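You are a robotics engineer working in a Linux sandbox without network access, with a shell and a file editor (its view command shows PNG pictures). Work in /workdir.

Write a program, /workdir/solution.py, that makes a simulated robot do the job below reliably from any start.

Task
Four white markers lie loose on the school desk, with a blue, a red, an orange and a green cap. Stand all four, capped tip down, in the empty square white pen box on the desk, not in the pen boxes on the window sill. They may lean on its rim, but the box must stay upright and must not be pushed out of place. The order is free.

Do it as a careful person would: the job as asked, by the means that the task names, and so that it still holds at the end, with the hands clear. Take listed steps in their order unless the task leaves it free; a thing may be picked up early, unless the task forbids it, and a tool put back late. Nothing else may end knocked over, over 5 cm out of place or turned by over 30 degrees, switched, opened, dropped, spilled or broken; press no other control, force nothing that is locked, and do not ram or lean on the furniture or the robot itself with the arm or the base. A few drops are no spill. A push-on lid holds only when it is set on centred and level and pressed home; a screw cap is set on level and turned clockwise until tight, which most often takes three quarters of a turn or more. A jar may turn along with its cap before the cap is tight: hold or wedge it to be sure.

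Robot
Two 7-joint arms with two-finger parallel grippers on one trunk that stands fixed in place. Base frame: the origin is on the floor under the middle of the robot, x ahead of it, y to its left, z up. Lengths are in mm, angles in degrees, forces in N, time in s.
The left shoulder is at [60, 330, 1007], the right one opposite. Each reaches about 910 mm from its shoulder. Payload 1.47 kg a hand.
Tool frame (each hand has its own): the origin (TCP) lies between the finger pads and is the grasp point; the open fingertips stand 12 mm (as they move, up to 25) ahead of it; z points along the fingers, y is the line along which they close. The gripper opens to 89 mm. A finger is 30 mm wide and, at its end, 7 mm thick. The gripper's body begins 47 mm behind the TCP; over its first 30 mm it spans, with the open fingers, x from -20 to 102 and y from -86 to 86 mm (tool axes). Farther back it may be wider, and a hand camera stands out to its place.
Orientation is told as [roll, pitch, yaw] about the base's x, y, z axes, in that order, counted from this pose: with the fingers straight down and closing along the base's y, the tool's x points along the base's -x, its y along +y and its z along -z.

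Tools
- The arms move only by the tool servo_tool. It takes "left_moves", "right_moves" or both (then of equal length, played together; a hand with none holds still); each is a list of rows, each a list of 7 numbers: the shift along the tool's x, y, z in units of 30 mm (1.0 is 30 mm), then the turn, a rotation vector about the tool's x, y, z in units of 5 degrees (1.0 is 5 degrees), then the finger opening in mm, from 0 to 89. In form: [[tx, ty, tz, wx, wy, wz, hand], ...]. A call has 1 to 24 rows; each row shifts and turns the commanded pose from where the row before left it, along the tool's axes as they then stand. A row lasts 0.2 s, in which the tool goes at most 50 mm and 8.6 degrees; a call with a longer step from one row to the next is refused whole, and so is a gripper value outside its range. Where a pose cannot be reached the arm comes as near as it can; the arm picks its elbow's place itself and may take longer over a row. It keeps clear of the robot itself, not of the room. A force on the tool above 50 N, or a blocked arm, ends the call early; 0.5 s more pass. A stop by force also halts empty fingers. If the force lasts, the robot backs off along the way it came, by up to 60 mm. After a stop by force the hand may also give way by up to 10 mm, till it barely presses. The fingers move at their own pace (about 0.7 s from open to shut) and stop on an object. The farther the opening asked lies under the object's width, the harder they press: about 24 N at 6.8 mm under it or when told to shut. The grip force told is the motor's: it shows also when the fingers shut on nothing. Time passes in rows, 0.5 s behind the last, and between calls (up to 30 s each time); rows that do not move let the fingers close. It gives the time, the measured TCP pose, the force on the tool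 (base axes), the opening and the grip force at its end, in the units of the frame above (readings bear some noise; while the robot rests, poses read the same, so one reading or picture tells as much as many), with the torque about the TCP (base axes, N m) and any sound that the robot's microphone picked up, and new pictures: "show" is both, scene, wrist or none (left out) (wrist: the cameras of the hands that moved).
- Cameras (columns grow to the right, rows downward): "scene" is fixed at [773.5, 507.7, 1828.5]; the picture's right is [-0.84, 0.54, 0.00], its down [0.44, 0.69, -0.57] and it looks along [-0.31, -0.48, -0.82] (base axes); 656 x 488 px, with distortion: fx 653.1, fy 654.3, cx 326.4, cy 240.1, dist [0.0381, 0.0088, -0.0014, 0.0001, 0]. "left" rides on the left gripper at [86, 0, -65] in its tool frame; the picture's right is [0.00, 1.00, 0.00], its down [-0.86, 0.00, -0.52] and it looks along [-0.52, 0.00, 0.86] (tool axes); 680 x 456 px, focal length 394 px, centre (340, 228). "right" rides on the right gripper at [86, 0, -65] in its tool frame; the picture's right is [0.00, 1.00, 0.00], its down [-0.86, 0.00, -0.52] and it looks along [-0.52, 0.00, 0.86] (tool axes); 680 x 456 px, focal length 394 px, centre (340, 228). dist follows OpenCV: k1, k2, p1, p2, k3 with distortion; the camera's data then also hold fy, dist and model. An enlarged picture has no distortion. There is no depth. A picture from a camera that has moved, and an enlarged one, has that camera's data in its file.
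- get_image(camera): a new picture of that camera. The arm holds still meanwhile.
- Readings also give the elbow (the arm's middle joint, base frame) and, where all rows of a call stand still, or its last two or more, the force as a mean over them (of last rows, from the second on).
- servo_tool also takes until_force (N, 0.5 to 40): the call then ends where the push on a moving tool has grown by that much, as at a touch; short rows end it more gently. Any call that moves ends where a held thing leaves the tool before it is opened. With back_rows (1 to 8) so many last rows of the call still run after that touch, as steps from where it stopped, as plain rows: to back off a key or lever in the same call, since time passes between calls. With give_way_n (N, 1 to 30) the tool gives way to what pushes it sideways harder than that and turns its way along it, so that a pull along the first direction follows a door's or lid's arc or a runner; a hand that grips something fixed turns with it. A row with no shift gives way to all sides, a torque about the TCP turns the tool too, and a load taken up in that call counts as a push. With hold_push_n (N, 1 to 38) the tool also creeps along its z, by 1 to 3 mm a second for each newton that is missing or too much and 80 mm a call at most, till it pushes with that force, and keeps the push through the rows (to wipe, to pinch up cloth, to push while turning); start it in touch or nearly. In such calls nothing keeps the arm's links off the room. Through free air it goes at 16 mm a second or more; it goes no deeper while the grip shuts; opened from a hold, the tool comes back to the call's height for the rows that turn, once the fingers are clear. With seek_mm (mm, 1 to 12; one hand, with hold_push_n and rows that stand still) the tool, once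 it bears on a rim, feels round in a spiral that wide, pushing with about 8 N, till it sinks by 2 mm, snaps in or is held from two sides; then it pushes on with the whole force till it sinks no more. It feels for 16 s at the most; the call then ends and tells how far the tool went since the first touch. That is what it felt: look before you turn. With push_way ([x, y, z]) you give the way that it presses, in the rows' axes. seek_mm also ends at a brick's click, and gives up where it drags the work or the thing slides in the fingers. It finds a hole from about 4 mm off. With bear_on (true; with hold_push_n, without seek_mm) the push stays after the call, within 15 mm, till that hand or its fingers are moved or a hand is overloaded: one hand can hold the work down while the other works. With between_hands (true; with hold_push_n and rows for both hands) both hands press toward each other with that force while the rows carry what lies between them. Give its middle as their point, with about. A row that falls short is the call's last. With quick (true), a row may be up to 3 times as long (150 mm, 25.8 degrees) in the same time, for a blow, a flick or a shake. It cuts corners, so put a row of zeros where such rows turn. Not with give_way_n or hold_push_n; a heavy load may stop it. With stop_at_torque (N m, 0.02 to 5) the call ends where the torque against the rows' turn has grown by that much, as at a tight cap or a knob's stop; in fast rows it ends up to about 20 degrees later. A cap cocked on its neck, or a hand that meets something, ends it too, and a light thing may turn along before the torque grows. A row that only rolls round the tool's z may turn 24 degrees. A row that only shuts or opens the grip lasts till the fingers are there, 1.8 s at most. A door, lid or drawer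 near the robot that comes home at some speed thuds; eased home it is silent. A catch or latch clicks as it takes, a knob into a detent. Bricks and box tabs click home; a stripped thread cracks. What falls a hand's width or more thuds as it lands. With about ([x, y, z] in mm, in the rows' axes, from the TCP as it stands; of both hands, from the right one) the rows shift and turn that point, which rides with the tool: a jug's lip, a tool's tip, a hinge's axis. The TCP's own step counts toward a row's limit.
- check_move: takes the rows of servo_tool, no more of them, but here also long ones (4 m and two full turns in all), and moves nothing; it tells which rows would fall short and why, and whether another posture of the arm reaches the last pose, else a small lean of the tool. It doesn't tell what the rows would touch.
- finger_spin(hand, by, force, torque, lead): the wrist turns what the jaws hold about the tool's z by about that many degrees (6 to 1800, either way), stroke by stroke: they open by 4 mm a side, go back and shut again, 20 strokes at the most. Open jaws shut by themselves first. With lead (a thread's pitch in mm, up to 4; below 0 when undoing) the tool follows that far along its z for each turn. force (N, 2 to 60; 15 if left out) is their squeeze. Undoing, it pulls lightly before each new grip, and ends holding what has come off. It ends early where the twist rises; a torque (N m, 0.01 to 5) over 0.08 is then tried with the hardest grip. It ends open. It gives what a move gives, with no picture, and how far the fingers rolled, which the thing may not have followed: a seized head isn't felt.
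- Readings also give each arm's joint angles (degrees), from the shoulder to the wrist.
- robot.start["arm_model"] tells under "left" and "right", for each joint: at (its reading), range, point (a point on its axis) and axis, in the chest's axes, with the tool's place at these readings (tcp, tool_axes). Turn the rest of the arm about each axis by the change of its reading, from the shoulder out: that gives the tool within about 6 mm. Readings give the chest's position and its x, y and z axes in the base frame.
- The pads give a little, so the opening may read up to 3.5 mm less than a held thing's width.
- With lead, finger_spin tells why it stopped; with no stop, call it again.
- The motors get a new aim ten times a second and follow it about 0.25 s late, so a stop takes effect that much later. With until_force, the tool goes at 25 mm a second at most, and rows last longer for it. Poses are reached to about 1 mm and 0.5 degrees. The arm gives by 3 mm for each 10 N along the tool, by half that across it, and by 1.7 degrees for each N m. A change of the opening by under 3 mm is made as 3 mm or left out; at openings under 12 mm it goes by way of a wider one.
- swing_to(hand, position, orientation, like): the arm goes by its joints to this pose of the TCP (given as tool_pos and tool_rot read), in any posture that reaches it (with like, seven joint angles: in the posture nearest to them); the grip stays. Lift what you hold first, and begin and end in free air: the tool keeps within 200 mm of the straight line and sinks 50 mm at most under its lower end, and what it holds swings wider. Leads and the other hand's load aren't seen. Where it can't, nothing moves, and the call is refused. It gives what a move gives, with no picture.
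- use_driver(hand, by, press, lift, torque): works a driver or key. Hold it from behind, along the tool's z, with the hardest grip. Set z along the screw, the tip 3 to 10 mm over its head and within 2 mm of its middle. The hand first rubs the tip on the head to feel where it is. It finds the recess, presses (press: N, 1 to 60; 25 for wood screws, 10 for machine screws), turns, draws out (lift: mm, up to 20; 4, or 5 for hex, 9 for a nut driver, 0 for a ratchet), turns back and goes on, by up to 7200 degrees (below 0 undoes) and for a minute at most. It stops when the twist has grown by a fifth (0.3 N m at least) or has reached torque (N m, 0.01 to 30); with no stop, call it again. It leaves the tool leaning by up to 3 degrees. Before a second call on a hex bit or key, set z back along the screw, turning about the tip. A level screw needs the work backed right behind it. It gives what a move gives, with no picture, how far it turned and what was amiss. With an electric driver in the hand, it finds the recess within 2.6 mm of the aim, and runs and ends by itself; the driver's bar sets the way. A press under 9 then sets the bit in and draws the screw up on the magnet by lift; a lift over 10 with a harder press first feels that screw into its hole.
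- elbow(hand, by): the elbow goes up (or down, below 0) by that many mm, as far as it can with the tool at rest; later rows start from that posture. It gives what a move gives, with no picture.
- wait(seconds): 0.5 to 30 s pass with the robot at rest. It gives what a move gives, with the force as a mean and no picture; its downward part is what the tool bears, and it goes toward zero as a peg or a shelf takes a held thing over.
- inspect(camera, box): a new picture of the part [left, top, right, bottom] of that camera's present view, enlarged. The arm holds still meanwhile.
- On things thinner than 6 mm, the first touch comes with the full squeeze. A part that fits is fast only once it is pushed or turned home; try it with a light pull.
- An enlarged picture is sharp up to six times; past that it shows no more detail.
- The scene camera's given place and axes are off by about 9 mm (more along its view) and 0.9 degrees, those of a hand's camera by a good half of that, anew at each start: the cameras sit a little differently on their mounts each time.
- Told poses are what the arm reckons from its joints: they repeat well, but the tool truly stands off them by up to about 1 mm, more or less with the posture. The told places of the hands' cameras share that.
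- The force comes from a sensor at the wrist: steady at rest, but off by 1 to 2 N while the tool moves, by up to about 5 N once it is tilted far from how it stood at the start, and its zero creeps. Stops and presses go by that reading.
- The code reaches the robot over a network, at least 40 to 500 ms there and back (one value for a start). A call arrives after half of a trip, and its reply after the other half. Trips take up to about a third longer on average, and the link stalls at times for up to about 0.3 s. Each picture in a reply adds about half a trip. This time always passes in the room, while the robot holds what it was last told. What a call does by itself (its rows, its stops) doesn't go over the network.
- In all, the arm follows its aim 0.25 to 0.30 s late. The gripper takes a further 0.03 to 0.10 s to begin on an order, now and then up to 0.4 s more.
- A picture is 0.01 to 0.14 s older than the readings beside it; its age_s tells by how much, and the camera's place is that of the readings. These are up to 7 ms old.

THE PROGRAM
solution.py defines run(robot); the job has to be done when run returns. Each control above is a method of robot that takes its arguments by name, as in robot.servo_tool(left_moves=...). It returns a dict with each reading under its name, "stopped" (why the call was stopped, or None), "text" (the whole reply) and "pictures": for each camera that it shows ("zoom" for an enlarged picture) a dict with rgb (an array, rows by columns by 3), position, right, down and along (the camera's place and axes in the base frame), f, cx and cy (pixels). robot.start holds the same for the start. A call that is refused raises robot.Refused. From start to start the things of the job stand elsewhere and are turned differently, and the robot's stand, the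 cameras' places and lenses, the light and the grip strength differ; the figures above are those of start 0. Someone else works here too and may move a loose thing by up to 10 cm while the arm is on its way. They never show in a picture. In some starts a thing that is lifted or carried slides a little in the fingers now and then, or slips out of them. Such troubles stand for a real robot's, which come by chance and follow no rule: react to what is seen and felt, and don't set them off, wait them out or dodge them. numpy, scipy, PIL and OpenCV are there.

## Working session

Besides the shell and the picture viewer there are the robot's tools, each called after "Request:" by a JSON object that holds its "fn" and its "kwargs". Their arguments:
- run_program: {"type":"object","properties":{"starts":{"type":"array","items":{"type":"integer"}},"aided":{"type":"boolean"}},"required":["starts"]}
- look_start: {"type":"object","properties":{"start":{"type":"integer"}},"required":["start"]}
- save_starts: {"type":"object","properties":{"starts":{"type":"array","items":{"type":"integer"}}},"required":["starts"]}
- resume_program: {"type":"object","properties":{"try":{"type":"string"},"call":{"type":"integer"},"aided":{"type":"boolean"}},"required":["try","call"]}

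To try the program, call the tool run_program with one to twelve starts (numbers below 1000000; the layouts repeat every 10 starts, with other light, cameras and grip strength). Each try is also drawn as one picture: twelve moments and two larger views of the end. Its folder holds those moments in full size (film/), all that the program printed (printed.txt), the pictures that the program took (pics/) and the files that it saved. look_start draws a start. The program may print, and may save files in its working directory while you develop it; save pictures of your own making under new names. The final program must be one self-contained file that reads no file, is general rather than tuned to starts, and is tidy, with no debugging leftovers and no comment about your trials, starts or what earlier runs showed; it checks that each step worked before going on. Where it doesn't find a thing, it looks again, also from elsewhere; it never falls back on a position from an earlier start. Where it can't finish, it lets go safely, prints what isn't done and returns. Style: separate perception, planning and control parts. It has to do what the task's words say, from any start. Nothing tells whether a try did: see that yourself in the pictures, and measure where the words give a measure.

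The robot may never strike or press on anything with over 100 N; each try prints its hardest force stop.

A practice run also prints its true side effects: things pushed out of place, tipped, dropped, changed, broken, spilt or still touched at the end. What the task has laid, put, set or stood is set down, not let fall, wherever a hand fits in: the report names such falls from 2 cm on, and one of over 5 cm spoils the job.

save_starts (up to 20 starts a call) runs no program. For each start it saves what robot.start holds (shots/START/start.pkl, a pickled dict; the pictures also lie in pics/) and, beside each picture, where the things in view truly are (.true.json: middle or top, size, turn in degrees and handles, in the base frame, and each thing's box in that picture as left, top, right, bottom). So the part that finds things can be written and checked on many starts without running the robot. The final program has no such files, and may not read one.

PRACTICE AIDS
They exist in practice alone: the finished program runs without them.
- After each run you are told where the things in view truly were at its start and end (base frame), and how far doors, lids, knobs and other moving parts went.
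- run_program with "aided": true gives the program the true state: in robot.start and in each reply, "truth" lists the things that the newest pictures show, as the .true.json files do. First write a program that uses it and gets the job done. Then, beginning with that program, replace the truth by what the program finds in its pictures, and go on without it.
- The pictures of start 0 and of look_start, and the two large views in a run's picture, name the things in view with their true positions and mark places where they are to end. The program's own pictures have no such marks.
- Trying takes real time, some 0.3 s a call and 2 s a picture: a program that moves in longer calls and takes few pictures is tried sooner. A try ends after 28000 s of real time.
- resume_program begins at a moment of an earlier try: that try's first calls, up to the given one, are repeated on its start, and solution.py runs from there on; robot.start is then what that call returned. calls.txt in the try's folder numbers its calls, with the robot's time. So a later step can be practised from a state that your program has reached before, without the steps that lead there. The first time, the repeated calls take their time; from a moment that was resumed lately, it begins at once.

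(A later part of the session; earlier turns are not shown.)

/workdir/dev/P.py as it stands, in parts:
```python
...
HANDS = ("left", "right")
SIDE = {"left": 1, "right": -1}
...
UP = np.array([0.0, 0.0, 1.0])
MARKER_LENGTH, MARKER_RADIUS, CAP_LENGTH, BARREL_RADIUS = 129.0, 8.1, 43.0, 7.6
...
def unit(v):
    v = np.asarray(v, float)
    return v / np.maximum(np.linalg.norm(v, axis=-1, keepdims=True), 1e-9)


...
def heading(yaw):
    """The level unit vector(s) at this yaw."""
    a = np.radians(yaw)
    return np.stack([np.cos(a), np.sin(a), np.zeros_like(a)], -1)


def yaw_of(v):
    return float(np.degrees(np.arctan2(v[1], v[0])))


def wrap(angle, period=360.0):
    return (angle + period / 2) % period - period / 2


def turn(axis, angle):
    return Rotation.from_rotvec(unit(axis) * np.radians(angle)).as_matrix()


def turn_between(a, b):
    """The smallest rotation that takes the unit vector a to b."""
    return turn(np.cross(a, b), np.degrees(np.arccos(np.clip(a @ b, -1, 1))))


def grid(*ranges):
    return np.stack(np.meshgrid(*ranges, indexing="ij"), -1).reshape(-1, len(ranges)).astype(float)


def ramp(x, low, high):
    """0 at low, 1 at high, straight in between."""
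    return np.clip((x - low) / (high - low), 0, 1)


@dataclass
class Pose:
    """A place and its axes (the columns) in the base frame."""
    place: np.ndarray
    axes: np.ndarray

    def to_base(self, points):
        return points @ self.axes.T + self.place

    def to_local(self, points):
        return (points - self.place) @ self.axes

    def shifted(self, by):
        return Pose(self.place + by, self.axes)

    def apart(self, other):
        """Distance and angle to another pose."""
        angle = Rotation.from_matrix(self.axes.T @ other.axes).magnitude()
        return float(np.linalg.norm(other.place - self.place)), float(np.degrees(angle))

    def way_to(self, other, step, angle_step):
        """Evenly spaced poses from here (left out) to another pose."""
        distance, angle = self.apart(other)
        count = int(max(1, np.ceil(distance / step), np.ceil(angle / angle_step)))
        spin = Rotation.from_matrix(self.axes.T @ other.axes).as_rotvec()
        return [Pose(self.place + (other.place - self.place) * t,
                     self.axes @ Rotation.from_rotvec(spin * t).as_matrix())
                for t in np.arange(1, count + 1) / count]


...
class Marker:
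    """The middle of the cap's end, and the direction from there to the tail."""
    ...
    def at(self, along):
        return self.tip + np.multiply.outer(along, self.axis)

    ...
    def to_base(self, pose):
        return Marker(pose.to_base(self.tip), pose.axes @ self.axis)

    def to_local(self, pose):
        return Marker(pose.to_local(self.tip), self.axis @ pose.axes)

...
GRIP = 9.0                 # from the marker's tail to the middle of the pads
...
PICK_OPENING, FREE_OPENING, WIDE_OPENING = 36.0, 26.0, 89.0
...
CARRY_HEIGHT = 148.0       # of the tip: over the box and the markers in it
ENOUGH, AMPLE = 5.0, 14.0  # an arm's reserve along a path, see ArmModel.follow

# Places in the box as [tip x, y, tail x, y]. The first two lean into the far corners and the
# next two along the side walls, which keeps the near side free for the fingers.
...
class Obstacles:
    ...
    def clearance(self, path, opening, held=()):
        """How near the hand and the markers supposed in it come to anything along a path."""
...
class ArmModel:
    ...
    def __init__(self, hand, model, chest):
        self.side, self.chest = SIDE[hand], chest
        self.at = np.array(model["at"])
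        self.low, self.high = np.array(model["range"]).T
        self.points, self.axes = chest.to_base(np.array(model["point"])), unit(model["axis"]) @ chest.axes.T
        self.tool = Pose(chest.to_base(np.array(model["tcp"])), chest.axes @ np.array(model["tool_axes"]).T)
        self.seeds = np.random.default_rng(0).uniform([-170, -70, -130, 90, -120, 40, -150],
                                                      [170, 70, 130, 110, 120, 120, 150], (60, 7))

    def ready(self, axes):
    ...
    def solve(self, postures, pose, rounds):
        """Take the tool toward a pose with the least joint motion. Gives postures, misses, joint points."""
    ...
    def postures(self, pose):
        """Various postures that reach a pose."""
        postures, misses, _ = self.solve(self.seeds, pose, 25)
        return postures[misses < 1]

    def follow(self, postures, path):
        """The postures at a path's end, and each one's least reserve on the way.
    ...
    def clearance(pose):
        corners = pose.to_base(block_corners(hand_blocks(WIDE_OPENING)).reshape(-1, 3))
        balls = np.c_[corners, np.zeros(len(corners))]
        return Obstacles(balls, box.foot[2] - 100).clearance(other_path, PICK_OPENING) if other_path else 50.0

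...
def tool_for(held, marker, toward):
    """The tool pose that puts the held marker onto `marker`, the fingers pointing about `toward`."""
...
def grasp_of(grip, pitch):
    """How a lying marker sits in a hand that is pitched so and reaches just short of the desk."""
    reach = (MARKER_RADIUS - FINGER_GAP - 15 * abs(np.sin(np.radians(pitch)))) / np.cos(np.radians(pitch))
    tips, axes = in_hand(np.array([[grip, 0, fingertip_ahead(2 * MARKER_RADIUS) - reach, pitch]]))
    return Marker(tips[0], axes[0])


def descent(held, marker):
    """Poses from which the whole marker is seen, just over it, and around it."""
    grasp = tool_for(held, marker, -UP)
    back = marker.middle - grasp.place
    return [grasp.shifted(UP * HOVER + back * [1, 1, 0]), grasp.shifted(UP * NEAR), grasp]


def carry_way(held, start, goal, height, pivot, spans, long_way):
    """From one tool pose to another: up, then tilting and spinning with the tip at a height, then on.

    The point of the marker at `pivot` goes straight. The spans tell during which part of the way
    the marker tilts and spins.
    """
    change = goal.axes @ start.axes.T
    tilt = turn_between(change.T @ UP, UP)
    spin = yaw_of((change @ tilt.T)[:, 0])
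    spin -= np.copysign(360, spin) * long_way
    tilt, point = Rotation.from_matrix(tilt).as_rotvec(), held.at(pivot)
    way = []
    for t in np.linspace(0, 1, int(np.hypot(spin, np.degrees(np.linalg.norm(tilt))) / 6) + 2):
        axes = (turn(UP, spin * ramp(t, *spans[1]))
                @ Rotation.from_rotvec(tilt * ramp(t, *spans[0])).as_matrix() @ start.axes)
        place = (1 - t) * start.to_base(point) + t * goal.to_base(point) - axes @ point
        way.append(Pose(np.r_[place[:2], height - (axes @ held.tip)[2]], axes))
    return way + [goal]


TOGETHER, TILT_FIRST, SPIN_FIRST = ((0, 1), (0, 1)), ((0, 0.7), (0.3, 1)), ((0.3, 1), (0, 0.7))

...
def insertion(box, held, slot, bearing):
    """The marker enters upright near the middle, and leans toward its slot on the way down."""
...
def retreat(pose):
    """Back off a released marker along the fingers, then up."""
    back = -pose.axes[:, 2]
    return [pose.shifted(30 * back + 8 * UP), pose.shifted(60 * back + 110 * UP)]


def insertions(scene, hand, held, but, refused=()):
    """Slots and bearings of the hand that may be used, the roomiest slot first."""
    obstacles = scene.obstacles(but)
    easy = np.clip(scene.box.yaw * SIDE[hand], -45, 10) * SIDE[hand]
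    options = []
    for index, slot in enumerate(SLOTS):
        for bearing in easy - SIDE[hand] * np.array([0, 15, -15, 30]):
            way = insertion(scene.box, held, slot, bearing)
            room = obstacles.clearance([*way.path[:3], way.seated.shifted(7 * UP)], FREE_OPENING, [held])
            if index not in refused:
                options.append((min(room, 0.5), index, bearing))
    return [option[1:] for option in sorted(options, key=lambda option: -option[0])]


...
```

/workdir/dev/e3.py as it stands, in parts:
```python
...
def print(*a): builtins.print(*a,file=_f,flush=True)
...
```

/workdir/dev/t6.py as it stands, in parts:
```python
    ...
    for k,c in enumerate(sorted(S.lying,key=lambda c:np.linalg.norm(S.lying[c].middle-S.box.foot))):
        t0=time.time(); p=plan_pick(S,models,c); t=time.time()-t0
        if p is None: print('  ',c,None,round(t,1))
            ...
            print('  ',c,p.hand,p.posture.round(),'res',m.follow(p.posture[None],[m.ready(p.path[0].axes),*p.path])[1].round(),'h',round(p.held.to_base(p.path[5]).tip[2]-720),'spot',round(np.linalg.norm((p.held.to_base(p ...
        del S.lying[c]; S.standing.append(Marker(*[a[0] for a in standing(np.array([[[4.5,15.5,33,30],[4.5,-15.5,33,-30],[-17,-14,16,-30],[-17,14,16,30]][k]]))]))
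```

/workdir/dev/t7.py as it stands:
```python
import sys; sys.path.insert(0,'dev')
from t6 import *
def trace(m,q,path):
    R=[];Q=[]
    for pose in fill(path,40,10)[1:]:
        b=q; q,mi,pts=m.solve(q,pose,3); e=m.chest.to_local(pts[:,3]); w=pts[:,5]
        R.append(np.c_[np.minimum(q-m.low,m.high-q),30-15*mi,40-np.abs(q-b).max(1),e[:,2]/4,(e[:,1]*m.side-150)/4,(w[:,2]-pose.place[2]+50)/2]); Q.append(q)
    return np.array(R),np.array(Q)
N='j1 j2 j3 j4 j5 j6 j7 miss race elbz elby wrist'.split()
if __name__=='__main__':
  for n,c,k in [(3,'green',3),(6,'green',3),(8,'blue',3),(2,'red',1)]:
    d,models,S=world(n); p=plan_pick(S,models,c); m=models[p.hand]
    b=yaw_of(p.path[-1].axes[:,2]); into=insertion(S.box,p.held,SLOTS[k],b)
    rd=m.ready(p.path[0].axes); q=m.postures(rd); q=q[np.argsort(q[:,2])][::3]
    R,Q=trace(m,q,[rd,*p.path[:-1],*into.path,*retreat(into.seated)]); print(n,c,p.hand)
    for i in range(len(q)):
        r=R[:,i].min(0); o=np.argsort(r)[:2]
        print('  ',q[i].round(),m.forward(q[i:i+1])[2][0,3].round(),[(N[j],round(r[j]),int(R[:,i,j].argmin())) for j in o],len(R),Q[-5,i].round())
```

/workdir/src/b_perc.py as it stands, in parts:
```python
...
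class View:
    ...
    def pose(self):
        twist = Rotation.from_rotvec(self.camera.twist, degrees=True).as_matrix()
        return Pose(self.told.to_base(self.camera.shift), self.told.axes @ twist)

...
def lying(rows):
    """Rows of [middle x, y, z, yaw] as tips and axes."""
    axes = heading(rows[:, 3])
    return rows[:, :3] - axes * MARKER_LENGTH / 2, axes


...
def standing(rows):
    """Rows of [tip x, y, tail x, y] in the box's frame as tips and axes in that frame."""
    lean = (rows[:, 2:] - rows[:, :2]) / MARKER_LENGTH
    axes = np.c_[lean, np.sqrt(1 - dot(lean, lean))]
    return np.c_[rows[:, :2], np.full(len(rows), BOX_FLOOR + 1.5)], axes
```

```bash
cd /workdir; python3 - <<'E'
s=open('src/c_plan.py').read()
s=s.replace('''        self.seeds = np.random.default_rng(0).uniform([-170, -70, -130, 90, -120, 40, -150],
                                                      [170, 70, 130, 110, 120, 120, 150], (60, 7))
''','''        self.seeds = grid(np.arange(-165, 166, 30), [-35, 35], np.arange(-160, 161, 40), [110], [0], [90], [-90, 90])
''')
s=s.replace('''        """Various postures that reach a pose."""
        postures, misses, _ = self.solve(self.seeds, pose, 25)
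        return postures[misses < 1]
''','''        """Various postures that reach a pose with the elbow up."""
        postures, misses, points = self.solve(self.seeds, pose, 20)
        postures = postures[(misses < 1) & (self.chest.to_local(points[:, 3])[:, 2] > 100)]
        return postures[np.unique(postures // 8, axis=0, return_index=True)[1]]
''')
open('src/c_plan.py','w').write(s)
E
cat src/a_head.py src/b_perc.py src/c_plan.py > dev/P.py; python3 dev/t6.py | grep -v survey | sed 's/ w \[.*\] t/ t/'; sed -i 's/\[::3\]/[::2]/; s/\[(3,.green.,3),(6,.green.,3),(8,.blue.,3),(2,.red.,1)\]/[(6,"green",3)]/' dev/t7.py; python3 dev/t7.py | cut -c1-190
```

```text
0 Box(foot=array([628.,  -8., 720.]), yaw=1.0)
   red left [ -81.   57.  129.  121.  -41.  100. -135.] res [25.] h 25 spot 60 slot 0 1 1 t 0.3 0.3
   blue left [-76.  61. 129. 120. -44. 104. -33.] res [19.] h 25 spot 110 slot 1 1 1 t 0.3 0.3
   orange right [ -88.   56.  135.  127.  -44.   94. -111.] res [24.] h 25 spot 110 slot 2 1 1 t 0.3 0.3
   green right [ -99.   42.  134.  123.  -29.   89. -156.] res [12.] h 25 spot 110 slot 3 1 1 t 0.3 0.3
1 Box(foot=array([745.,   2., 720.]), yaw=-6.0)
   blue left [-85.  53. 130. 121. -38.  97. -40.] res [17.] h 25 spot 110 slot 0 -6 -6 t 0.3 0.3
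   red left [ -93.   47.  132.  122.  -33.   93. -143.] res [21.] h 25 spot 110 slot 1 -6 -6 t 0.3 0.3
   orange right [ -86.   52.  130.  121.  -38.   97. -115.] res [28.] h 25 spot 110 slot 2 -6 -6 t 0.3 0.3
   green right [ -92.   47.  131.  122.  -34.   93. -151.] res [16.] h 25 spot 110 slot 3 -6 -6 t 0.3 0.3
2 Box(foot=array([773., -22., 720.]), yaw=-2.0)
   blue left [-76.  61. 129. 120. -44. 104. -33.] res [20.] h 25 spot 110 slot 0 -2 -2 t 0.3 0.4
   red left [ -89.   50.  131.  122.  -35.   95. -141.] res [23.] h 25 spot 110 slot 1 -2 -2 t 0.3 0.3
   orange right [ -92.   47.  131.  122.  -34.   93. -119.] res [26.] h 25 spot 110 slot 2 -2 -2 t 0.3 0.3
   green right [ -96.   44.  133.  122.  -31.   91. -154.] res [13.] h 25 spot 110 slot 3 -2 -2 t 0.3 0.3
3 Box(foot=array([723.,  50., 720.]), yaw=-43.0)
   blue left [-12. -27.  21. 124.  10.  81. -88.] res [30.] h 25 spot 110 slot 0 -43 -43 t 1.2 0.4
   red left [ -93.   47.  132.  122.  -33.   93. -143.] res [10.] h 25 spot 35 slot 1 -43 -43 t 1.4 0.5
   orange right [ -78.   59.  129.  120.  -43.  102. -109.] res [19.] h 25 spot 110 slot 2 -10 -10 t 0.3 0.3
   green right [ -92.   47.  131.  122.  -34.   93. -151.] res [10.] h 25 spot 110 slot 3 -10 -10 t 0.3 0.3
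4 Box(foot=array([714.,  15., 720.]), yaw=-43.0)
   orange right [ -81.   57.  129.  121.  -41.  101. -111.] res [21.] h 25 spot 110 slot 0 -10 -10 t 0.3 0.3
   red left [  34.  -26.  -15.  124.   -7.   81. -170.] res [6.] h 148 spot 110 slot 1 -43 -58 t 6.3 0.5
   blue left [-22. -29.  28. 124.  13.  82. -92.] res [29.] h 25 spot 110 slot 2 -43 -43 t 1.1 0.4
   green right [ -92.   47.  131.  122.  -34.   93. -151.] res [10.] h 25 spot 110 slot 3 -10 -10 t 0.3 0.3
5 Box(foot=array([741.,  -4., 720.]), yaw=40.0)
   red left [ -93.   47.  132.  122.  -33.   93. -143.] res [15.] h 25 spot 60 slot 0 10 10 t 0.3 0.3
   blue left [-76.  61. 129. 120. -44. 104. -33.] res [15.] h 25 spot 110 slot 1 10 10 t 0.3 0.3
   orange right [  -2.  -26.   13.  124.    6.   81. -158.] res [17.] h 25 spot 85 slot 2 40 40 t 1.2 0.4
   green right [ -99.   42.  134.  123.  -29.   89. -156.] res [8.] h 25 spot 110 slot 3 40 40 t 0.7 0.4
6 Box(foot=array([759.,  90., 720.]), yaw=29.0)
   red left [ -85.   53.  130.  121.  -38.   97. -138.] res [19.] h 25 spot 85 slot 0 10 10 t 0.2 0.3
   blue left [-93.  46. 132. 122. -33.  92. -46.] res [24.] h 25 spot 110 slot 1 10 10 t 0.3 0.3
   orange right [ -92.   47.  131.  122.  -34.   93. -119.] res [14.] h 25 spot 110 slot 2 29 14 t 0.5 0.3
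   green right [ -99.   42.  134.  123.  -29.   89. -156.] res [9.] h 25 spot 110 slot 3 29 44 t 1.0 0.4
7 Box(foot=array([704.,  23., 720.]), yaw=1.0)
   red left [ -85.   53.  130.  121.  -38.   97. -138.] res [23.] h 25 spot 85 slot 0 1 1 t 0.3 0.3
   orange right [ -86.   52.  130.  121.  -38.   97. -115.] res [21.] h 25 spot 85 slot 1 1 1 t 0.3 0.3
   blue left [-88.  51. 130. 121. -36.  96. -42.] res [21.] h 25 spot 110 slot 2 1 1 t 0.3 0.3
   green right [ -96.   44.  133.  122.  -31.   91. -154.] res [15.] h 25 spot 110 slot 3 1 1 t 0.3 0.3
8 Box(foot=array([630.,  21., 720.]), yaw=-6.0)
   orange left [ -92.   47.  131.  122.  -33.   93. -144.] res [20.] h 25 spot 60 slot 0 -6 -6 t 0.3 0.3
   red left [ -93.   47.  132.  122.  -33.   93. -143.] res [17.] h 25 spot 110 slot 1 -6 -6 t 0.2 0.3
   green right [ -84.   54.  130.  121.  -39.   98. -145.] res [18.] h 25 spot 110 slot 2 -6 -6 t 0.2 0.3
   blue left [-22. -29.  28. 124.  13.  82. -92.] res [7.] h 25 spot 110 slot 3 -6 -6 t 0.3 0.3
9 Box(foot=array([730.,  30., 720.]), yaw=1.0)
   orange left [ -89.   50.  131.  122.  -36.   95. -142.] res [19.] h 25 spot 60 slot 0 1 1 t 0.3 0.3
   red left [ -93.   47.  132.  122.  -33.   93. -143.] res [16.] h 25 spot 110 slot 1 1 1 t 0.2 0.3
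   green right [ -96.   44.  133.  122.  -31.   91. -154.] res [8.] h 25 spot 110 slot 2 1 1 t 0.2 0.3
   blue left [-22. -29.  28. 124.  13.  82. -92.] res [15.] h 25 spot 110 slot 3 1 1 t 0.3 0.3
6 green right
   [-175.   25. -172.  124.    3.   80.  172.] [ -17. -330. 1294.] [('miss', -14771, 31), ('race', -20, 32)] 90 [-156.  -54. -171.   78.  155.   31.    8.]
   [ 148.   32. -145.  124.   18.   84.  157.] [ -25. -241. 1278.] [('miss', -14303, 34), ('elbz', -29, 71)] 90 [ 172.  -96. -101.   84.   -2.  -33.   90.]
   [ 139.   36. -139.  123.   23.   86.  152.] [ -23. -211. 1267.] [('miss', -14303, 34), ('elbz', -29, 71)] 90 [ 172.  -96. -101.   84.   -2.  -33.   90.]
   [ 131.   41. -135.  123.   27.   89.  148.] [ -18. -183. 1254.] [('miss', -13449, 38), ('elby', -29, 34)] 90 [ 72.  77. -62.  83. 170.  46.  63.]
   [ 123.   46. -132.  122.   33.   92.  142.] [  -8. -151. 1235.] [('miss', -13448, 38), ('elby', -29, 34)] 90 [ 72.  77. -62.  83. 170.  46.  63.]
   [ 100.   68. -130.  119.   48.  110.  125.] [  55.  -69. 1150.] [('miss', -13445, 38), ('elby', -29, 34)] 90 [ 72.  77. -62.  83. 170.  46.  63.]
   [ 115.   53. -130.  121.   38.   97.  137.] [   7. -121. 1211.] [('miss', -13447, 38), ('elby', -29, 34)] 90 [ 72.  77. -62.  83. 170.  46.  63.]
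   [ 112.   55. -130.  121.   40.   99.  135.] [  14. -109. 1201.] [('miss', -13447, 38), ('elby', -29, 34)] 90 [ 72.  77. -62.  83. 170.  46.  63.]
   [  99.  -57.  -51.  121.  -41.  100. -143.] [ 136. -548. 1195.] [('elbz', -20, 71), ('j1', 1, 85)] 90 [ 174.  -91. -109.   83.   -8.  -33.  105.]
   [ 105.  -63.  -50.  120.  -46.  106. -138.] [ 165. -557. 1168.] [('miss', -522, 85), ('wrist', -4, 75)] 90 [ 175.  -83. -123.   82.  -16.  -35.  127.]
   [ 112.  -70.  -49.  119.  -50.  112. -133.] [ 195. -560. 1140.] [('miss', -1441, 84), ('wrist', -13, 75)] 90 [ 175.  -79. -133.   82.  -20.  -37.  141.]
   [  87.  -46.  -48.  122.  -33.   92. -152.] [  90. -520. 1234.] [('miss', -122, 38), ('elbz', -32, 71)] 90 [172. -99. -97.  84.   1. -33.  83.]
   [  86.  -46.  -48.  122.  -32.   92. -153.] [  87. -517. 1237.] [('miss', -132, 38), ('elbz', -32, 71)] 90 [172. -99. -97.  84.   1. -33.  83.]
   [ 119.  -77.  -47.  118.  -54.  119. -128.] [ 227. -555. 1108.] [('miss', -7630, 82), ('elbz', -34, 71)] 90 [ 168. -116.  -60.   92. -174.   34.  175.]
   [  78.  -40.  -45.  123.  -27.   88. -158.] [  63. -493. 1256.] [('miss', -149, 34), ('elbz', -32, 71)] 90 [172. -99. -97.  84.   1. -33.  83.]
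   [  69.  -35.  -40.  123.  -21.   85. -163.] [  42. -468. 1270.] [('miss', -1069, 5), ('elby', -6, 85)] 90 [ 54.  59. -32.  81. 161.  40.  37.]
   [  59.  -31.  -34.  124.  -17.   83. -168.] [  26. -443. 1280.] [('miss', -852, 5), ('elby', -6, 85)] 90 [ 53.  58. -31.  81. 161.  40.  36.]
   [  57.  -30.  -32.  124.  -16.   83. -169.] [  23. -437. 1282.] [('miss', -800, 6), ('elby', -5, 85)] 90 [ 53.  58. -31.  81. 161.  40.  36.]
   [  42.  -27.  -21.  124.  -10.   81. -175.] [   7. -405. 1290.] [('miss', -539, 6), ('elby', -5, 85)] 90 [ 52.  58. -30.  81. 161.  39.  35.]
   [  2. -25.  10. 124.   4.  81. 171.] [ -18. -323. 1294.] [('miss', -13450, 38), ('elby', -29, 34)] 90 [ 72.  77. -62.  83. 170.  46.  63.]
   [ -7. -26.  17. 124.   8.  81. 168.] [ -22. -304. 1292.] [('miss', -13451, 38), ('elby', -29, 34)] 90 [ 72.  77. -62.  83. 170.  46.  63.]
   [-23. -29.  29. 124.  14.  82. 161.] [ -25. -266. 1285.] [('miss', -13451, 38), ('elby', -29, 34)] 90 [ 72.  77. -62.  83. 170.  46.  63.]
   [-29. -31.  33. 124.  17.  83. 159.] [ -25. -250. 1280.] [('miss', -13451, 38), ('elby', -29, 34)] 90 [ 72.  77. -62.  83. 170.  46.  63.]
   [-40. -36.  41. 123.  22.  86. 153.] [ -23. -214. 1268.] [('miss', -13451, 38), ('elby', -29, 34)] 90 [ 72.  77. -62.  83. 170.  46.  63.]
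   [-48. -40.  45. 123.  27.  88. 148.] [ -18. -186. 1255.] [('miss', -13449, 38), ('elby', -29, 34)] 90 [-108.  -77.  118.   83.  170.   46.   63.]
   [-56. -45.  48. 122.  32.  91. 143.] [ -10. -158. 1239.] [('miss', -13448, 38), ('elby', -29, 34)] 90 [-108.  -77.  118.   83.  170.   46.   63.]
   [-58. -47.  48. 122.  33.  93. 142.] [  -7. -150. 1234.] [('miss', -13448, 38), ('elby', -29, 34)] 90 [-108.  -77.  118.   83.  170.   46.   63.]
   [-81. -69.  49. 119.  49. 111. 124.] [  60.  -66. 1144.] [('miss', -13445, 38), ('elby', -29, 34)] 90 [-108.  -77.  118.   83.  170.   46.   63.]
   [-78. -66.  50. 119.  47. 108. 127.] [  49.  -73. 1157.] [('miss', -13445, 38), ('elby', -29, 34)] 90 [-108.  -77.  118.   83.  170.   46.   63.]
   [-67. -55.  50. 121.  40.  99. 135.] [  12. -111. 1203.] [('miss', -13447, 38), ('elby', -29, 34)] 90 [-108.  -77.  118.   83.  170.   46.   63.]
   [-68. -56.  50. 121.  40.  99. 134.] [  15. -107. 1199.] [('miss', -13447, 38), ('elby', -29, 34)] 90 [-108.  -77.  118.   83.  170.   46.   63.]
   [ -79.   58.  129.  120.  -42.  102. -142.] [ 143. -551. 1189.] [('elbz', -16, 71), ('wrist', 8, 75)] 90 [ -6.  89.  68.  83. -10. -33. 110.]
   [ -76.   61.  129.  120.  -44.  104. -140.] [ 156. -555. 1177.] [('elbz', -7, 71), ('wrist', 1, 75)] 90 [ -4.  86.  61.  82. -14. -34. 121.]
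   [ -71.   67.  130.  119.  -48.  109. -135.] [ 182. -559. 1153.] [('wrist', -11, 75), ('elbz', 7, 85)] 90 [  3.  77.  42.  80. -22. -37. 147.]
   [ -67.   71.  131.  119.  -50.  113. -133.] [ 198. -560. 1136.] [('miss', -242, 53), ('wrist', -13, 75)] 90 [  9.  74.  32.  78. -24. -39. 160.]
   [ -96.   44.  133.  122.  -31.   91. -154.] [  80. -511. 1242.] [('miss', -196, 54), ('elbz', -36, 71)] 90 [ -9. 103.  90.  83.   6. -33.  71.]
   [-109.   36.  139.  123.  -23.   86. -162.] [  46. -473. 1267.] [('miss', -1113, 5), ('elby', -7, 85)] 90 [-125.  -59.  147.   81.  162.   40.   38.]
   [-128.   29.  151.  124.  -14.   82. -171.] [  17. -426. 1285.] [('miss', -709, 6), ('elby', -7, 85)] 90 [-125.  -59.  147.   81.  162.   40.   38.]
```

```bash
cd /workdir; python3 - <<'E'
s=open('src/c_plan.py').read()
s=s.replace("postures // 8","postures // 10")
a=s.index("def insertions(")
s=s[:a]+'''def openings(scene, hand, held, colour, refused=()):
    """The first slot that has room, or the roomiest, and the hand's bearings for it, best first."""
    obstacles = scene.obstacles(colour)
    bearings = sorted(SIDE[hand] * np.array([10, -3, -16, -30, -42]), key=lambda b: abs(b - 0.6 * scene.box.yaw))
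    best = None
    for slot in (slot for index, slot in enumerate(SLOTS) if index not in refused):
        ways = [insertion(scene.box, held, slot, bearing) for bearing in bearings]
        room = np.array([obstacles.clearance([*way.path[:3], way.seated.shifted(7 * UP)], FREE_OPENING, [held])
                         for way in ways]).clip(max=0.5)
        if best is None or room.max() > best[0]:
            best = room.max(), slot, [bearing for bearing, r in zip(bearings, room) if r == room.max()]
        if best[0] == 0.5:
            break
    return best[1:]


@dataclass
class Plan:
    """How to take a marker to the box, or to a place on the desk where it is easier to take."""
    colour: str
    hand: str
    held: Marker
    posture: np.ndarray
    descent: list
    carry: Carry
    onward: list
    merit: float

    @property
    def path(self):
        return self.descent + self.carry.way(self.held, self.descent[-1]) + self.onward


def approaches(scene, models, colour, grasps):
    """Hands and grasps that can take a marker, with the postures before and after the descent."""
    marker, obstacles = scene.lying[colour], scene.obstacles(colour)
    hands = sorted(HANDS, key=lambda hand: -SIDE[hand] * (marker.middle - scene.box.foot)[1])
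    for held in grasps:
        down = descent(held, marker)
        for hand in hands if obstacles.clearance(down, PICK_OPENING) > 3 else ():
            ready = models[hand].ready(down[0].axes)
            starts = models[hand].postures(ready)
            ends, reserves = models[hand].follow(starts, [ready, *down])
            good = reserves > ENOUGH
            if good.any():
                yield hand, held, down, starts[good], ends[good], reserves[good]


def is_clear(carry, obstacles, held, start):
    """Whether a carry touches nothing, even if the marker should droop in the fingers."""
    pads, droop = held.at(MARKER_LENGTH - GRIP), turn([0, 1, 0], -35)
    drooped = Marker(pads + droop @ (held.tip - pads), droop @ held.axis)
    way = carry.way(held, start)
    return (obstacles.clearance(way[2:], 2 * MARKER_RADIUS, [held, drooped]) > 4
            and obstacles.clearance(way[:3], 2 * MARKER_RADIUS, [held]) > 1)


def plans_to_box(scene, models, colour):
    """Plans that tip the marker upright over the spot where it lay, low ones first."""
    marker, obstacles = scene.lying[colour], scene.obstacles(colour)
    grasps = [grasp_of(GRIP, 0), grasp_of(GRIP + 4, 0), grasp_of(GRIP + 4, -8)]
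    options = [(*option, *openings(scene, option[0], option[1], colour))
               for option in itertools.islice(approaches(scene, models, colour, grasps), 2)]
    for (height, cost), long_way, spans in itertools.product(
            ((25, 0), (45, 3), (CARRY_HEIGHT, 8)), (False, True), (TILT_FIRST, TOGETHER, SPIN_FIRST)):
        for hand, held, down, starts, ends, reserves, slot, bearings in options:
            for bearing in bearings[:3]:
                if long_way and abs(wrap(bearing - yaw_of(marker.axis))) < 100:
                    continue
                carries = (Carry(tool_for(held, Marker(marker.at(spot) + (CARRY_HEIGHT - MARKER_RADIUS) * UP, UP),
                                          heading(bearing)), scene.desk + height, pivot, spans, long_way)
                           for spot, pivot in ((110, 0), (110, 110), (85, 0), (85, 85), (60, 0), (60, 60), (35, 35)))
                carry = next((carry for carry in carries if is_clear(carry, obstacles, held, down[-1])), None)
                if carry:
                    into = insertion(scene.box, held, slot, bearing)
                    onward = into.path + retreat(into.seated)
                    left = np.minimum(reserves, models[hand].follow(ends, [down[-1], *carry.way(held, down[-1]), *onward])[1])
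                    if left.max() > ENOUGH:
                        yield Plan(colour, hand, held, starts[left.argmax()], down, carry, onward, left.max() - cost)


def best_plan(plans):
    """The first plan of ample merit among the first few, else the best of them, else None."""
    best = None
    for plan in itertools.islice(plans, 8):
        if best is None or plan.merit > best.merit:
            best = plan
        if best.merit > AMPLE:
            break
    return best
'''
a=s.index("def carry_way("); b=s.index("TOGETHER, TILT_FIRST")
s=s[:a]+'''@dataclass
class Carry:
    """A way to a goal pose: up, then tilting and spinning with the tip at one height, then on.

    The marker's point at `pivot` goes straight. The spans tell during which parts of the way the
    marker tilts and spins.
    """
    goal: Pose
    height: float
    pivot: float
    spans: tuple
    long_way: bool

    def way(self, held, start):
        change = self.goal.axes @ start.axes.T
        tilt = turn_between(change.T @ UP, UP)
        spin = yaw_of((change @ tilt.T)[:, 0])
        spin -= np.copysign(360, spin) * self.long_way
        tilt, point = Rotation.from_matrix(tilt).as_rotvec(), held.at(self.pivot)
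        way = []
        for t in np.linspace(0, 1, int(np.hypot(spin, np.degrees(np.linalg.norm(tilt))) / 6) + 2):
            axes = (turn(UP, spin * ramp(t, *self.spans[1]))
                    @ Rotation.from_rotvec(tilt * ramp(t, *self.spans[0])).as_matrix() @ start.axes)
            place = (1 - t) * start.to_base(point) + t * self.goal.to_base(point) - axes @ point
            way.append(Pose(np.r_[place[:2], self.height - (axes @ held.tip)[2]], axes))
        return way + [self.goal]


'''+s[b:]
open('src/c_plan.py','w').write(s)
s=open('dev/t6.py').read()
a=s.index("        t0=time.time(); p=plan_pick"); b=s.index("        del S.lying")
s=s[:a]+'''        t0=time.time(); p=best_plan(plans_to_box(S,models,c)); t=time.time()-t0
        if p is None: print('  ',c,None,round(t,1))
        else:
            print('  ',c,p.hand,p.posture.round(),'merit',round(p.merit),'h',round(p.carry.height-720),p.carry.pivot,p.carry.spans[0],'spot',round(np.linalg.norm((p.held.to_base(p.carry.goal).tip-S.lying[c].tip)[:2])),'slot',openings(S,p.hand,p.held,c)[0][:2],'b',round(yaw_of(p.carry.goal.axes[:,2])),'t',round(t,1))
'''+s[b:]
open('dev/t6.py','w').write(s)
E
cat src/a_head.py src/b_perc.py src/c_plan.py > dev/P.py; python3 dev/t6.py | grep -v survey
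```

```text
0 Box(foot=array([628.,  -8., 720.]), yaw=1.0)
   red left [ -85.   53.  130.  121.  -38.   97. -138.] merit 25 h 25 0 (0, 0.7) spot 60 slot [ 5. 15.] b -3 t 0.4
   blue left [-76.  61. 129. 120. -44. 104. -33.] merit 20 h 25 0 (0, 0.7) spot 110 slot [  5. -15.] b -3 t 0.4
   orange right [ -89.   55.  135.  127.  -43.   93. -112.] merit 24 h 25 0 (0, 0.7) spot 110 slot [-19. -13.] b 3 t 0.4
   green right [ -84.   54.  130.  121.  -39.   98. -145.] merit 20 h 25 0 (0, 1) spot 110 slot [-19.  13.] b -10 t 0.8
1 Box(foot=array([745.,   2., 720.]), yaw=-6.0)
   blue left [-76.  61. 130. 120. -44. 104. -33.] merit 19 h 25 0 (0, 0.7) spot 110 slot [ 5. 15.] b -3 t 0.3
   red left [ -89.   49.  131.  122.  -35.   95. -141.] merit 23 h 25 0 (0, 0.7) spot 110 slot [  5. -15.] b -3 t 0.3
   orange right [ -86.   52.  130.  121.  -38.   97. -115.] merit 26 h 25 0 (0, 0.7) spot 110 slot [-19. -13.] b -10 t 0.4
   green right [ -90.   49.  131.  122.  -35.   94. -150.] merit 20 h 25 0 (0, 1) spot 110 slot [-19.  13.] b -10 t 0.7
2 Box(foot=array([773., -22., 720.]), yaw=-2.0)
   blue left [-76.  61. 129. 120. -44. 104. -33.] merit 19 h 25 0 (0, 0.7) spot 110 slot [ 5. 15.] b -3 t 0.3
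   red left [ -89.   50.  131.  122.  -35.   95. -141.] merit 23 h 25 0 (0, 0.7) spot 110 slot [  5. -15.] b -3 t 0.3
   orange right [ -95.   44.  133.  122.  -31.   91. -122.] merit 23 h 25 0 (0, 0.7) spot 110 slot [-19. -13.] b 3 t 0.4
   green right [ -92.   47.  131.  122.  -34.   93. -151.] merit 19 h 25 0 (0, 1) spot 110 slot [-19.  13.] b -10 t 0.8
3 Box(foot=array([723.,  50., 720.]), yaw=-43.0)
   blue left [-12. -27.  21. 124.  10.  81. -88.] merit 30 h 25 0 (0, 1) spot 110 slot [ 5. 15.] b -42 t 2.6
   red right [ -78.   60.  129.  120.  -43.  103. -110.] merit 15 h 25 0 (0, 0.7) spot 85 slot [  5. -15.] b 3 t 0.6
   orange right [ -78.   59.  129.  120.  -43.  102. -109.] merit 19 h 25 0 (0, 0.7) spot 110 slot [-19. -13.] b -10 t 0.4
   green right [ -92.   47.  131.  122.  -34.   93. -151.] merit 20 h 25 0 (0, 1) spot 110 slot [-19.  13.] b -10 t 0.7
4 Box(foot=array([714.,  15., 720.]), yaw=-43.0)
   orange right [ -81.   57.  129.  121.  -41.  101. -111.] merit 21 h 25 0 (0, 0.7) spot 110 slot [ 5. 15.] b -10 t 0.3
   red right [ -80.   57.  129.  121.  -41.  101. -112.] merit 15 h 25 0 (0, 0.7) spot 110 slot [  5. -15.] b 3 t 0.6
   blue left [-22. -29.  28. 124.  13.  82. -92.] merit 22 h 25 0 (0, 1) spot 110 slot [-19. -13.] b -42 t 2.4
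   green right [ -88.   50.  130.  122.  -36.   95. -148.] merit 24 h 25 0 (0, 1) spot 110 slot [-19.  13.] b -10 t 0.6
5 Box(foot=array([741.,  -4., 720.]), yaw=40.0)
   red left [ -93.   47.  132.  122.  -33.   93. -143.] merit 15 h 25 0 (0, 0.7) spot 60 slot [ 5. 15.] b 10 t 0.3
   blue left [-76.  61. 129. 120. -44. 104. -33.] merit 15 h 25 0 (0, 0.7) spot 110 slot [  5. -15.] b 10 t 0.4
   orange right [ -11.  -27.   20.  124.    9.   81. -162.] merit 9 h 25 0 (0, 0.7) spot 110 slot [-19. -13.] b 16 t 2.3
   green None 2.5
6 Box(foot=array([759.,  90., 720.]), yaw=29.0)
   red left [ -85.   53.  130.  121.  -38.   97. -138.] merit 19 h 25 0 (0, 0.7) spot 85 slot [ 5. 15.] b 10 t 0.4
   blue left [-88.  51. 130. 121. -36.  96. -42.] merit 24 h 25 0 (0, 0.7) spot 110 slot [  5. -15.] b 10 t 0.5
   orange right [ -92.   47.  131.  122.  -34.   93. -119.] merit 14 h 25 0 (0, 0.7) spot 110 slot [-19. -13.] b 16 t 0.4
   green right [ -92.   47.  131.  122.  -34.   93. -151.] merit 17 h 25 0 (0, 1) spot 110 slot [-19.  13.] b 3 t 0.9
7 Box(foot=array([704.,  23., 720.]), yaw=1.0)
   red left [ -93.   47.  132.  122.  -33.   93. -143.] merit 20 h 25 0 (0, 0.7) spot 85 slot [ 5. 15.] b -3 t 0.3
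   orange right [ -86.   52.  130.  121.  -38.   97. -115.] merit 22 h 25 0 (0, 0.7) spot 85 slot [  5. -15.] b 3 t 0.4
   blue left [-100.   41.  134.  123.  -28.   89.  -50.] merit 17 h 25 0 (0, 0.7) spot 110 slot [-19. -13.] b -3 t 0.5
   green right [ -88.   50.  130.  122.  -36.   95. -148.] merit 23 h 25 0 (0, 1) spot 110 slot [-19.  13.] b -10 t 0.8
8 Box(foot=array([630.,  21., 720.]), yaw=-6.0)
   orange left [ -88.   50.  130.  122.  -36.   95. -141.] merit 22 h 25 0 (0, 0.7) spot 60 slot [ 5. 15.] b -3 t 0.3
   red left [ -89.   49.  131.  122.  -35.   95. -141.] merit 20 h 25 0 (0, 0.7) spot 110 slot [  5. -15.] b -3 t 0.3
   green right [ -84.   54.  130.  121.  -39.   98. -145.] merit 21 h 25 0 (0, 0.7) spot 110 slot [-19. -13.] b -10 t 0.4
   blue left [-88.  51. 130. 121. -36.  96. -42.] merit 22 h 25 0 (0, 0.7) spot 110 slot [-19.  13.] b 10 t 0.7
9 Box(foot=array([730.,  30., 720.]), yaw=1.0)
   orange left [ -92.   47.  132.  122.  -33.   93. -144.] merit 18 h 25 0 (0, 0.7) spot 60 slot [ 5. 15.] b -3 t 0.3
   red left [ -89.   49.  131.  122.  -35.   95. -141.] merit 19 h 25 0 (0, 0.7) spot 110 slot [  5. -15.] b 10 t 0.5
   green right [ -90.   49.  131.  122.  -35.   94. -150.] merit 14 h 25 0 (0, 0.7) spot 110 slot [-19. -13.] b -10 t 0.5
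   blue left [-88.  51. 130. 121. -36.  96. -42.] merit 24 h 25 0 (0, 0.7) spot 110 slot [-19.  13.] b 10 t 0.7
```

```bash
cd /workdir; python3 - <<'E'
s=open('src/c_plan.py').read()
a=s.index("# Places in the box"); b=s.index("@dataclass\nclass Scene")
s=s[:a]+'''# Places in the box as [tip x, y, tail x, y], for a box that turns a side or a corner to the robot.
# All lean away from the robot and the far ones come first, which leaves room for the fingers.
SIDE_ON_SLOTS = np.array([[5, 15, 28, 25], [5, -15, 28, -25], [-19, -13, 4, -26], [-19, 13, 4, 26],
                          [2, 0, 28, 0], [-20, 0, 4, 0]], float)
CORNER_ON_SLOTS = np.array([[11, -11, 27, -27], [3, 21, 29, 24], [-21, -3, -24, -29], [-3, 3, 16, -16],
                            [-16, 16, 2, -2]], float)


'''+s[b:]
s=s.replace('''    bearings = sorted(SIDE[hand] * np.array([10, -3, -16, -30, -42]), key=lambda b: abs(b - 0.6 * scene.box.yaw))
    best = None
    for slot in (slot for index, slot in enumerate(SLOTS) if index not in refused):
''','''    slots, ahead = SIDE_ON_SLOTS, scene.box.yaw
    if abs(ahead) > 22.5:
        slots, ahead = CORNER_ON_SLOTS * np.tile([1, np.sign(ahead)], 2), ahead - np.copysign(45, ahead)
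    bearings = sorted(SIDE[hand] * np.array([20, 10, -3, -16, -30]), key=lambda bearing: abs(bearing - ahead / 2))
    best = None
    for slot in (slot for index, slot in enumerate(slots) if index not in refused):
''')
open('src/c_plan.py','w').write(s)
s=open('dev/t6.py').read()
a=s.index("        del S.lying")
s=s[:a]+'''        sl=openings(S,'left',grasp_of(9,0),c)[0].copy(); sl[2:]+=unit(sl[2:]-sl[:2])*5
        del S.lying[c]; S.standing.append(Marker(*[a[0] for a in standing(sl[None])]))
'''
open('dev/t6.py','w').write(s)
E
cat src/a_head.py src/b_perc.py src/c_plan.py > dev/P.py; python3 dev/t6.py | grep -v survey | sed -n 16,35p
```

```text
3 Box(foot=array([723.,  50., 720.]), yaw=-43.0)
   blue left [-100.   41.  134.  123.  -28.   89.  -50.] merit 17 h 25 0 (0, 0.7) spot 110 slot [11. 11.] b -3 t 0.4
   red left [ -93.   47.  132.  122.  -33.   93. -143.] merit 20 h 25 0 (0, 0.7) spot 85 slot [  3. -21.] b -3 t 0.3
   orange right [ -81.   57.  129.  121.  -41.  101. -111.] merit 20 h 25 0 (0, 0.7) spot 110 slot [-21.   3.] b 3 t 0.4
   green right [ -92.   47.  131.  122.  -34.   93. -151.] merit 15 h 25 0 (0.3, 1) spot 110 slot [-3. -3.] b 3 t 0.7
4 Box(foot=array([714.,  15., 720.]), yaw=-43.0)
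   orange right [ -86.   52.  130.  121.  -38.   97. -115.] merit 23 h 25 0 (0, 0.7) spot 110 slot [11. 11.] b 3 t 0.3
   red left [ -89.   50.  131.  122.  -35.   95. -141.] merit 21 h 25 0 (0, 0.7) spot 110 slot [  3. -21.] b -3 t 0.4
   blue left [-100.   41.  134.  123.  -28.   89.  -50.] merit 17 h 25 0 (0, 0.7) spot 110 slot [-21.   3.] b -3 t 0.5
   green right [ -92.   47.  131.  122.  -34.   93. -151.] merit 15 h 25 0 (0.3, 1) spot 110 slot [-3. -3.] b 3 t 0.7
5 Box(foot=array([741.,  -4., 720.]), yaw=40.0)
   red left [ -93.   47.  132.  122.  -33.   93. -143.] merit 16 h 25 0 (0, 0.7) spot 60 slot [ 11. -11.] b -3 t 0.3
   blue left [-80.  57. 129. 121. -41. 101. -36.] merit 17 h 25 0 (0, 0.7) spot 110 slot [ 3. 21.] b -3 t 0.5
   orange right [ -95.   44.  133.  122.  -31.   91. -122.] merit 22 h 25 0 (0, 0.7) spot 110 slot [-21.  -3.] b 3 t 0.5
   green right [ -90.   49.  131.  122.  -35.   94. -150.] merit 18 h 25 0 (0, 1) spot 110 slot [-3.  3.] b -10 t 0.8
6 Box(foot=array([759.,  90., 720.]), yaw=29.0)
   red left [ -85.   53.  130.  121.  -38.   97. -138.] merit 19 h 25 0 (0, 0.7) spot 85 slot [ 11. -11.] b 10 t 0.6
   blue left [-88.  51. 130. 121. -36.  96. -42.] merit 24 h 25 0 (0, 0.7) spot 110 slot [ 3. 21.] b 10 t 0.7
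   orange left [ -92.   47.  131.  122.  -33.   93. -144.] merit 17 h 25 0 (0, 0.7) spot 110 slot [-21.  -3.] b -3 t 0.6
   green right [ -88.   50.  130.  122.  -36.   95. -148.] merit 12 h 25 0 (0, 1) spot 110 slot [-3.  3.] b -10 t 1.4
```

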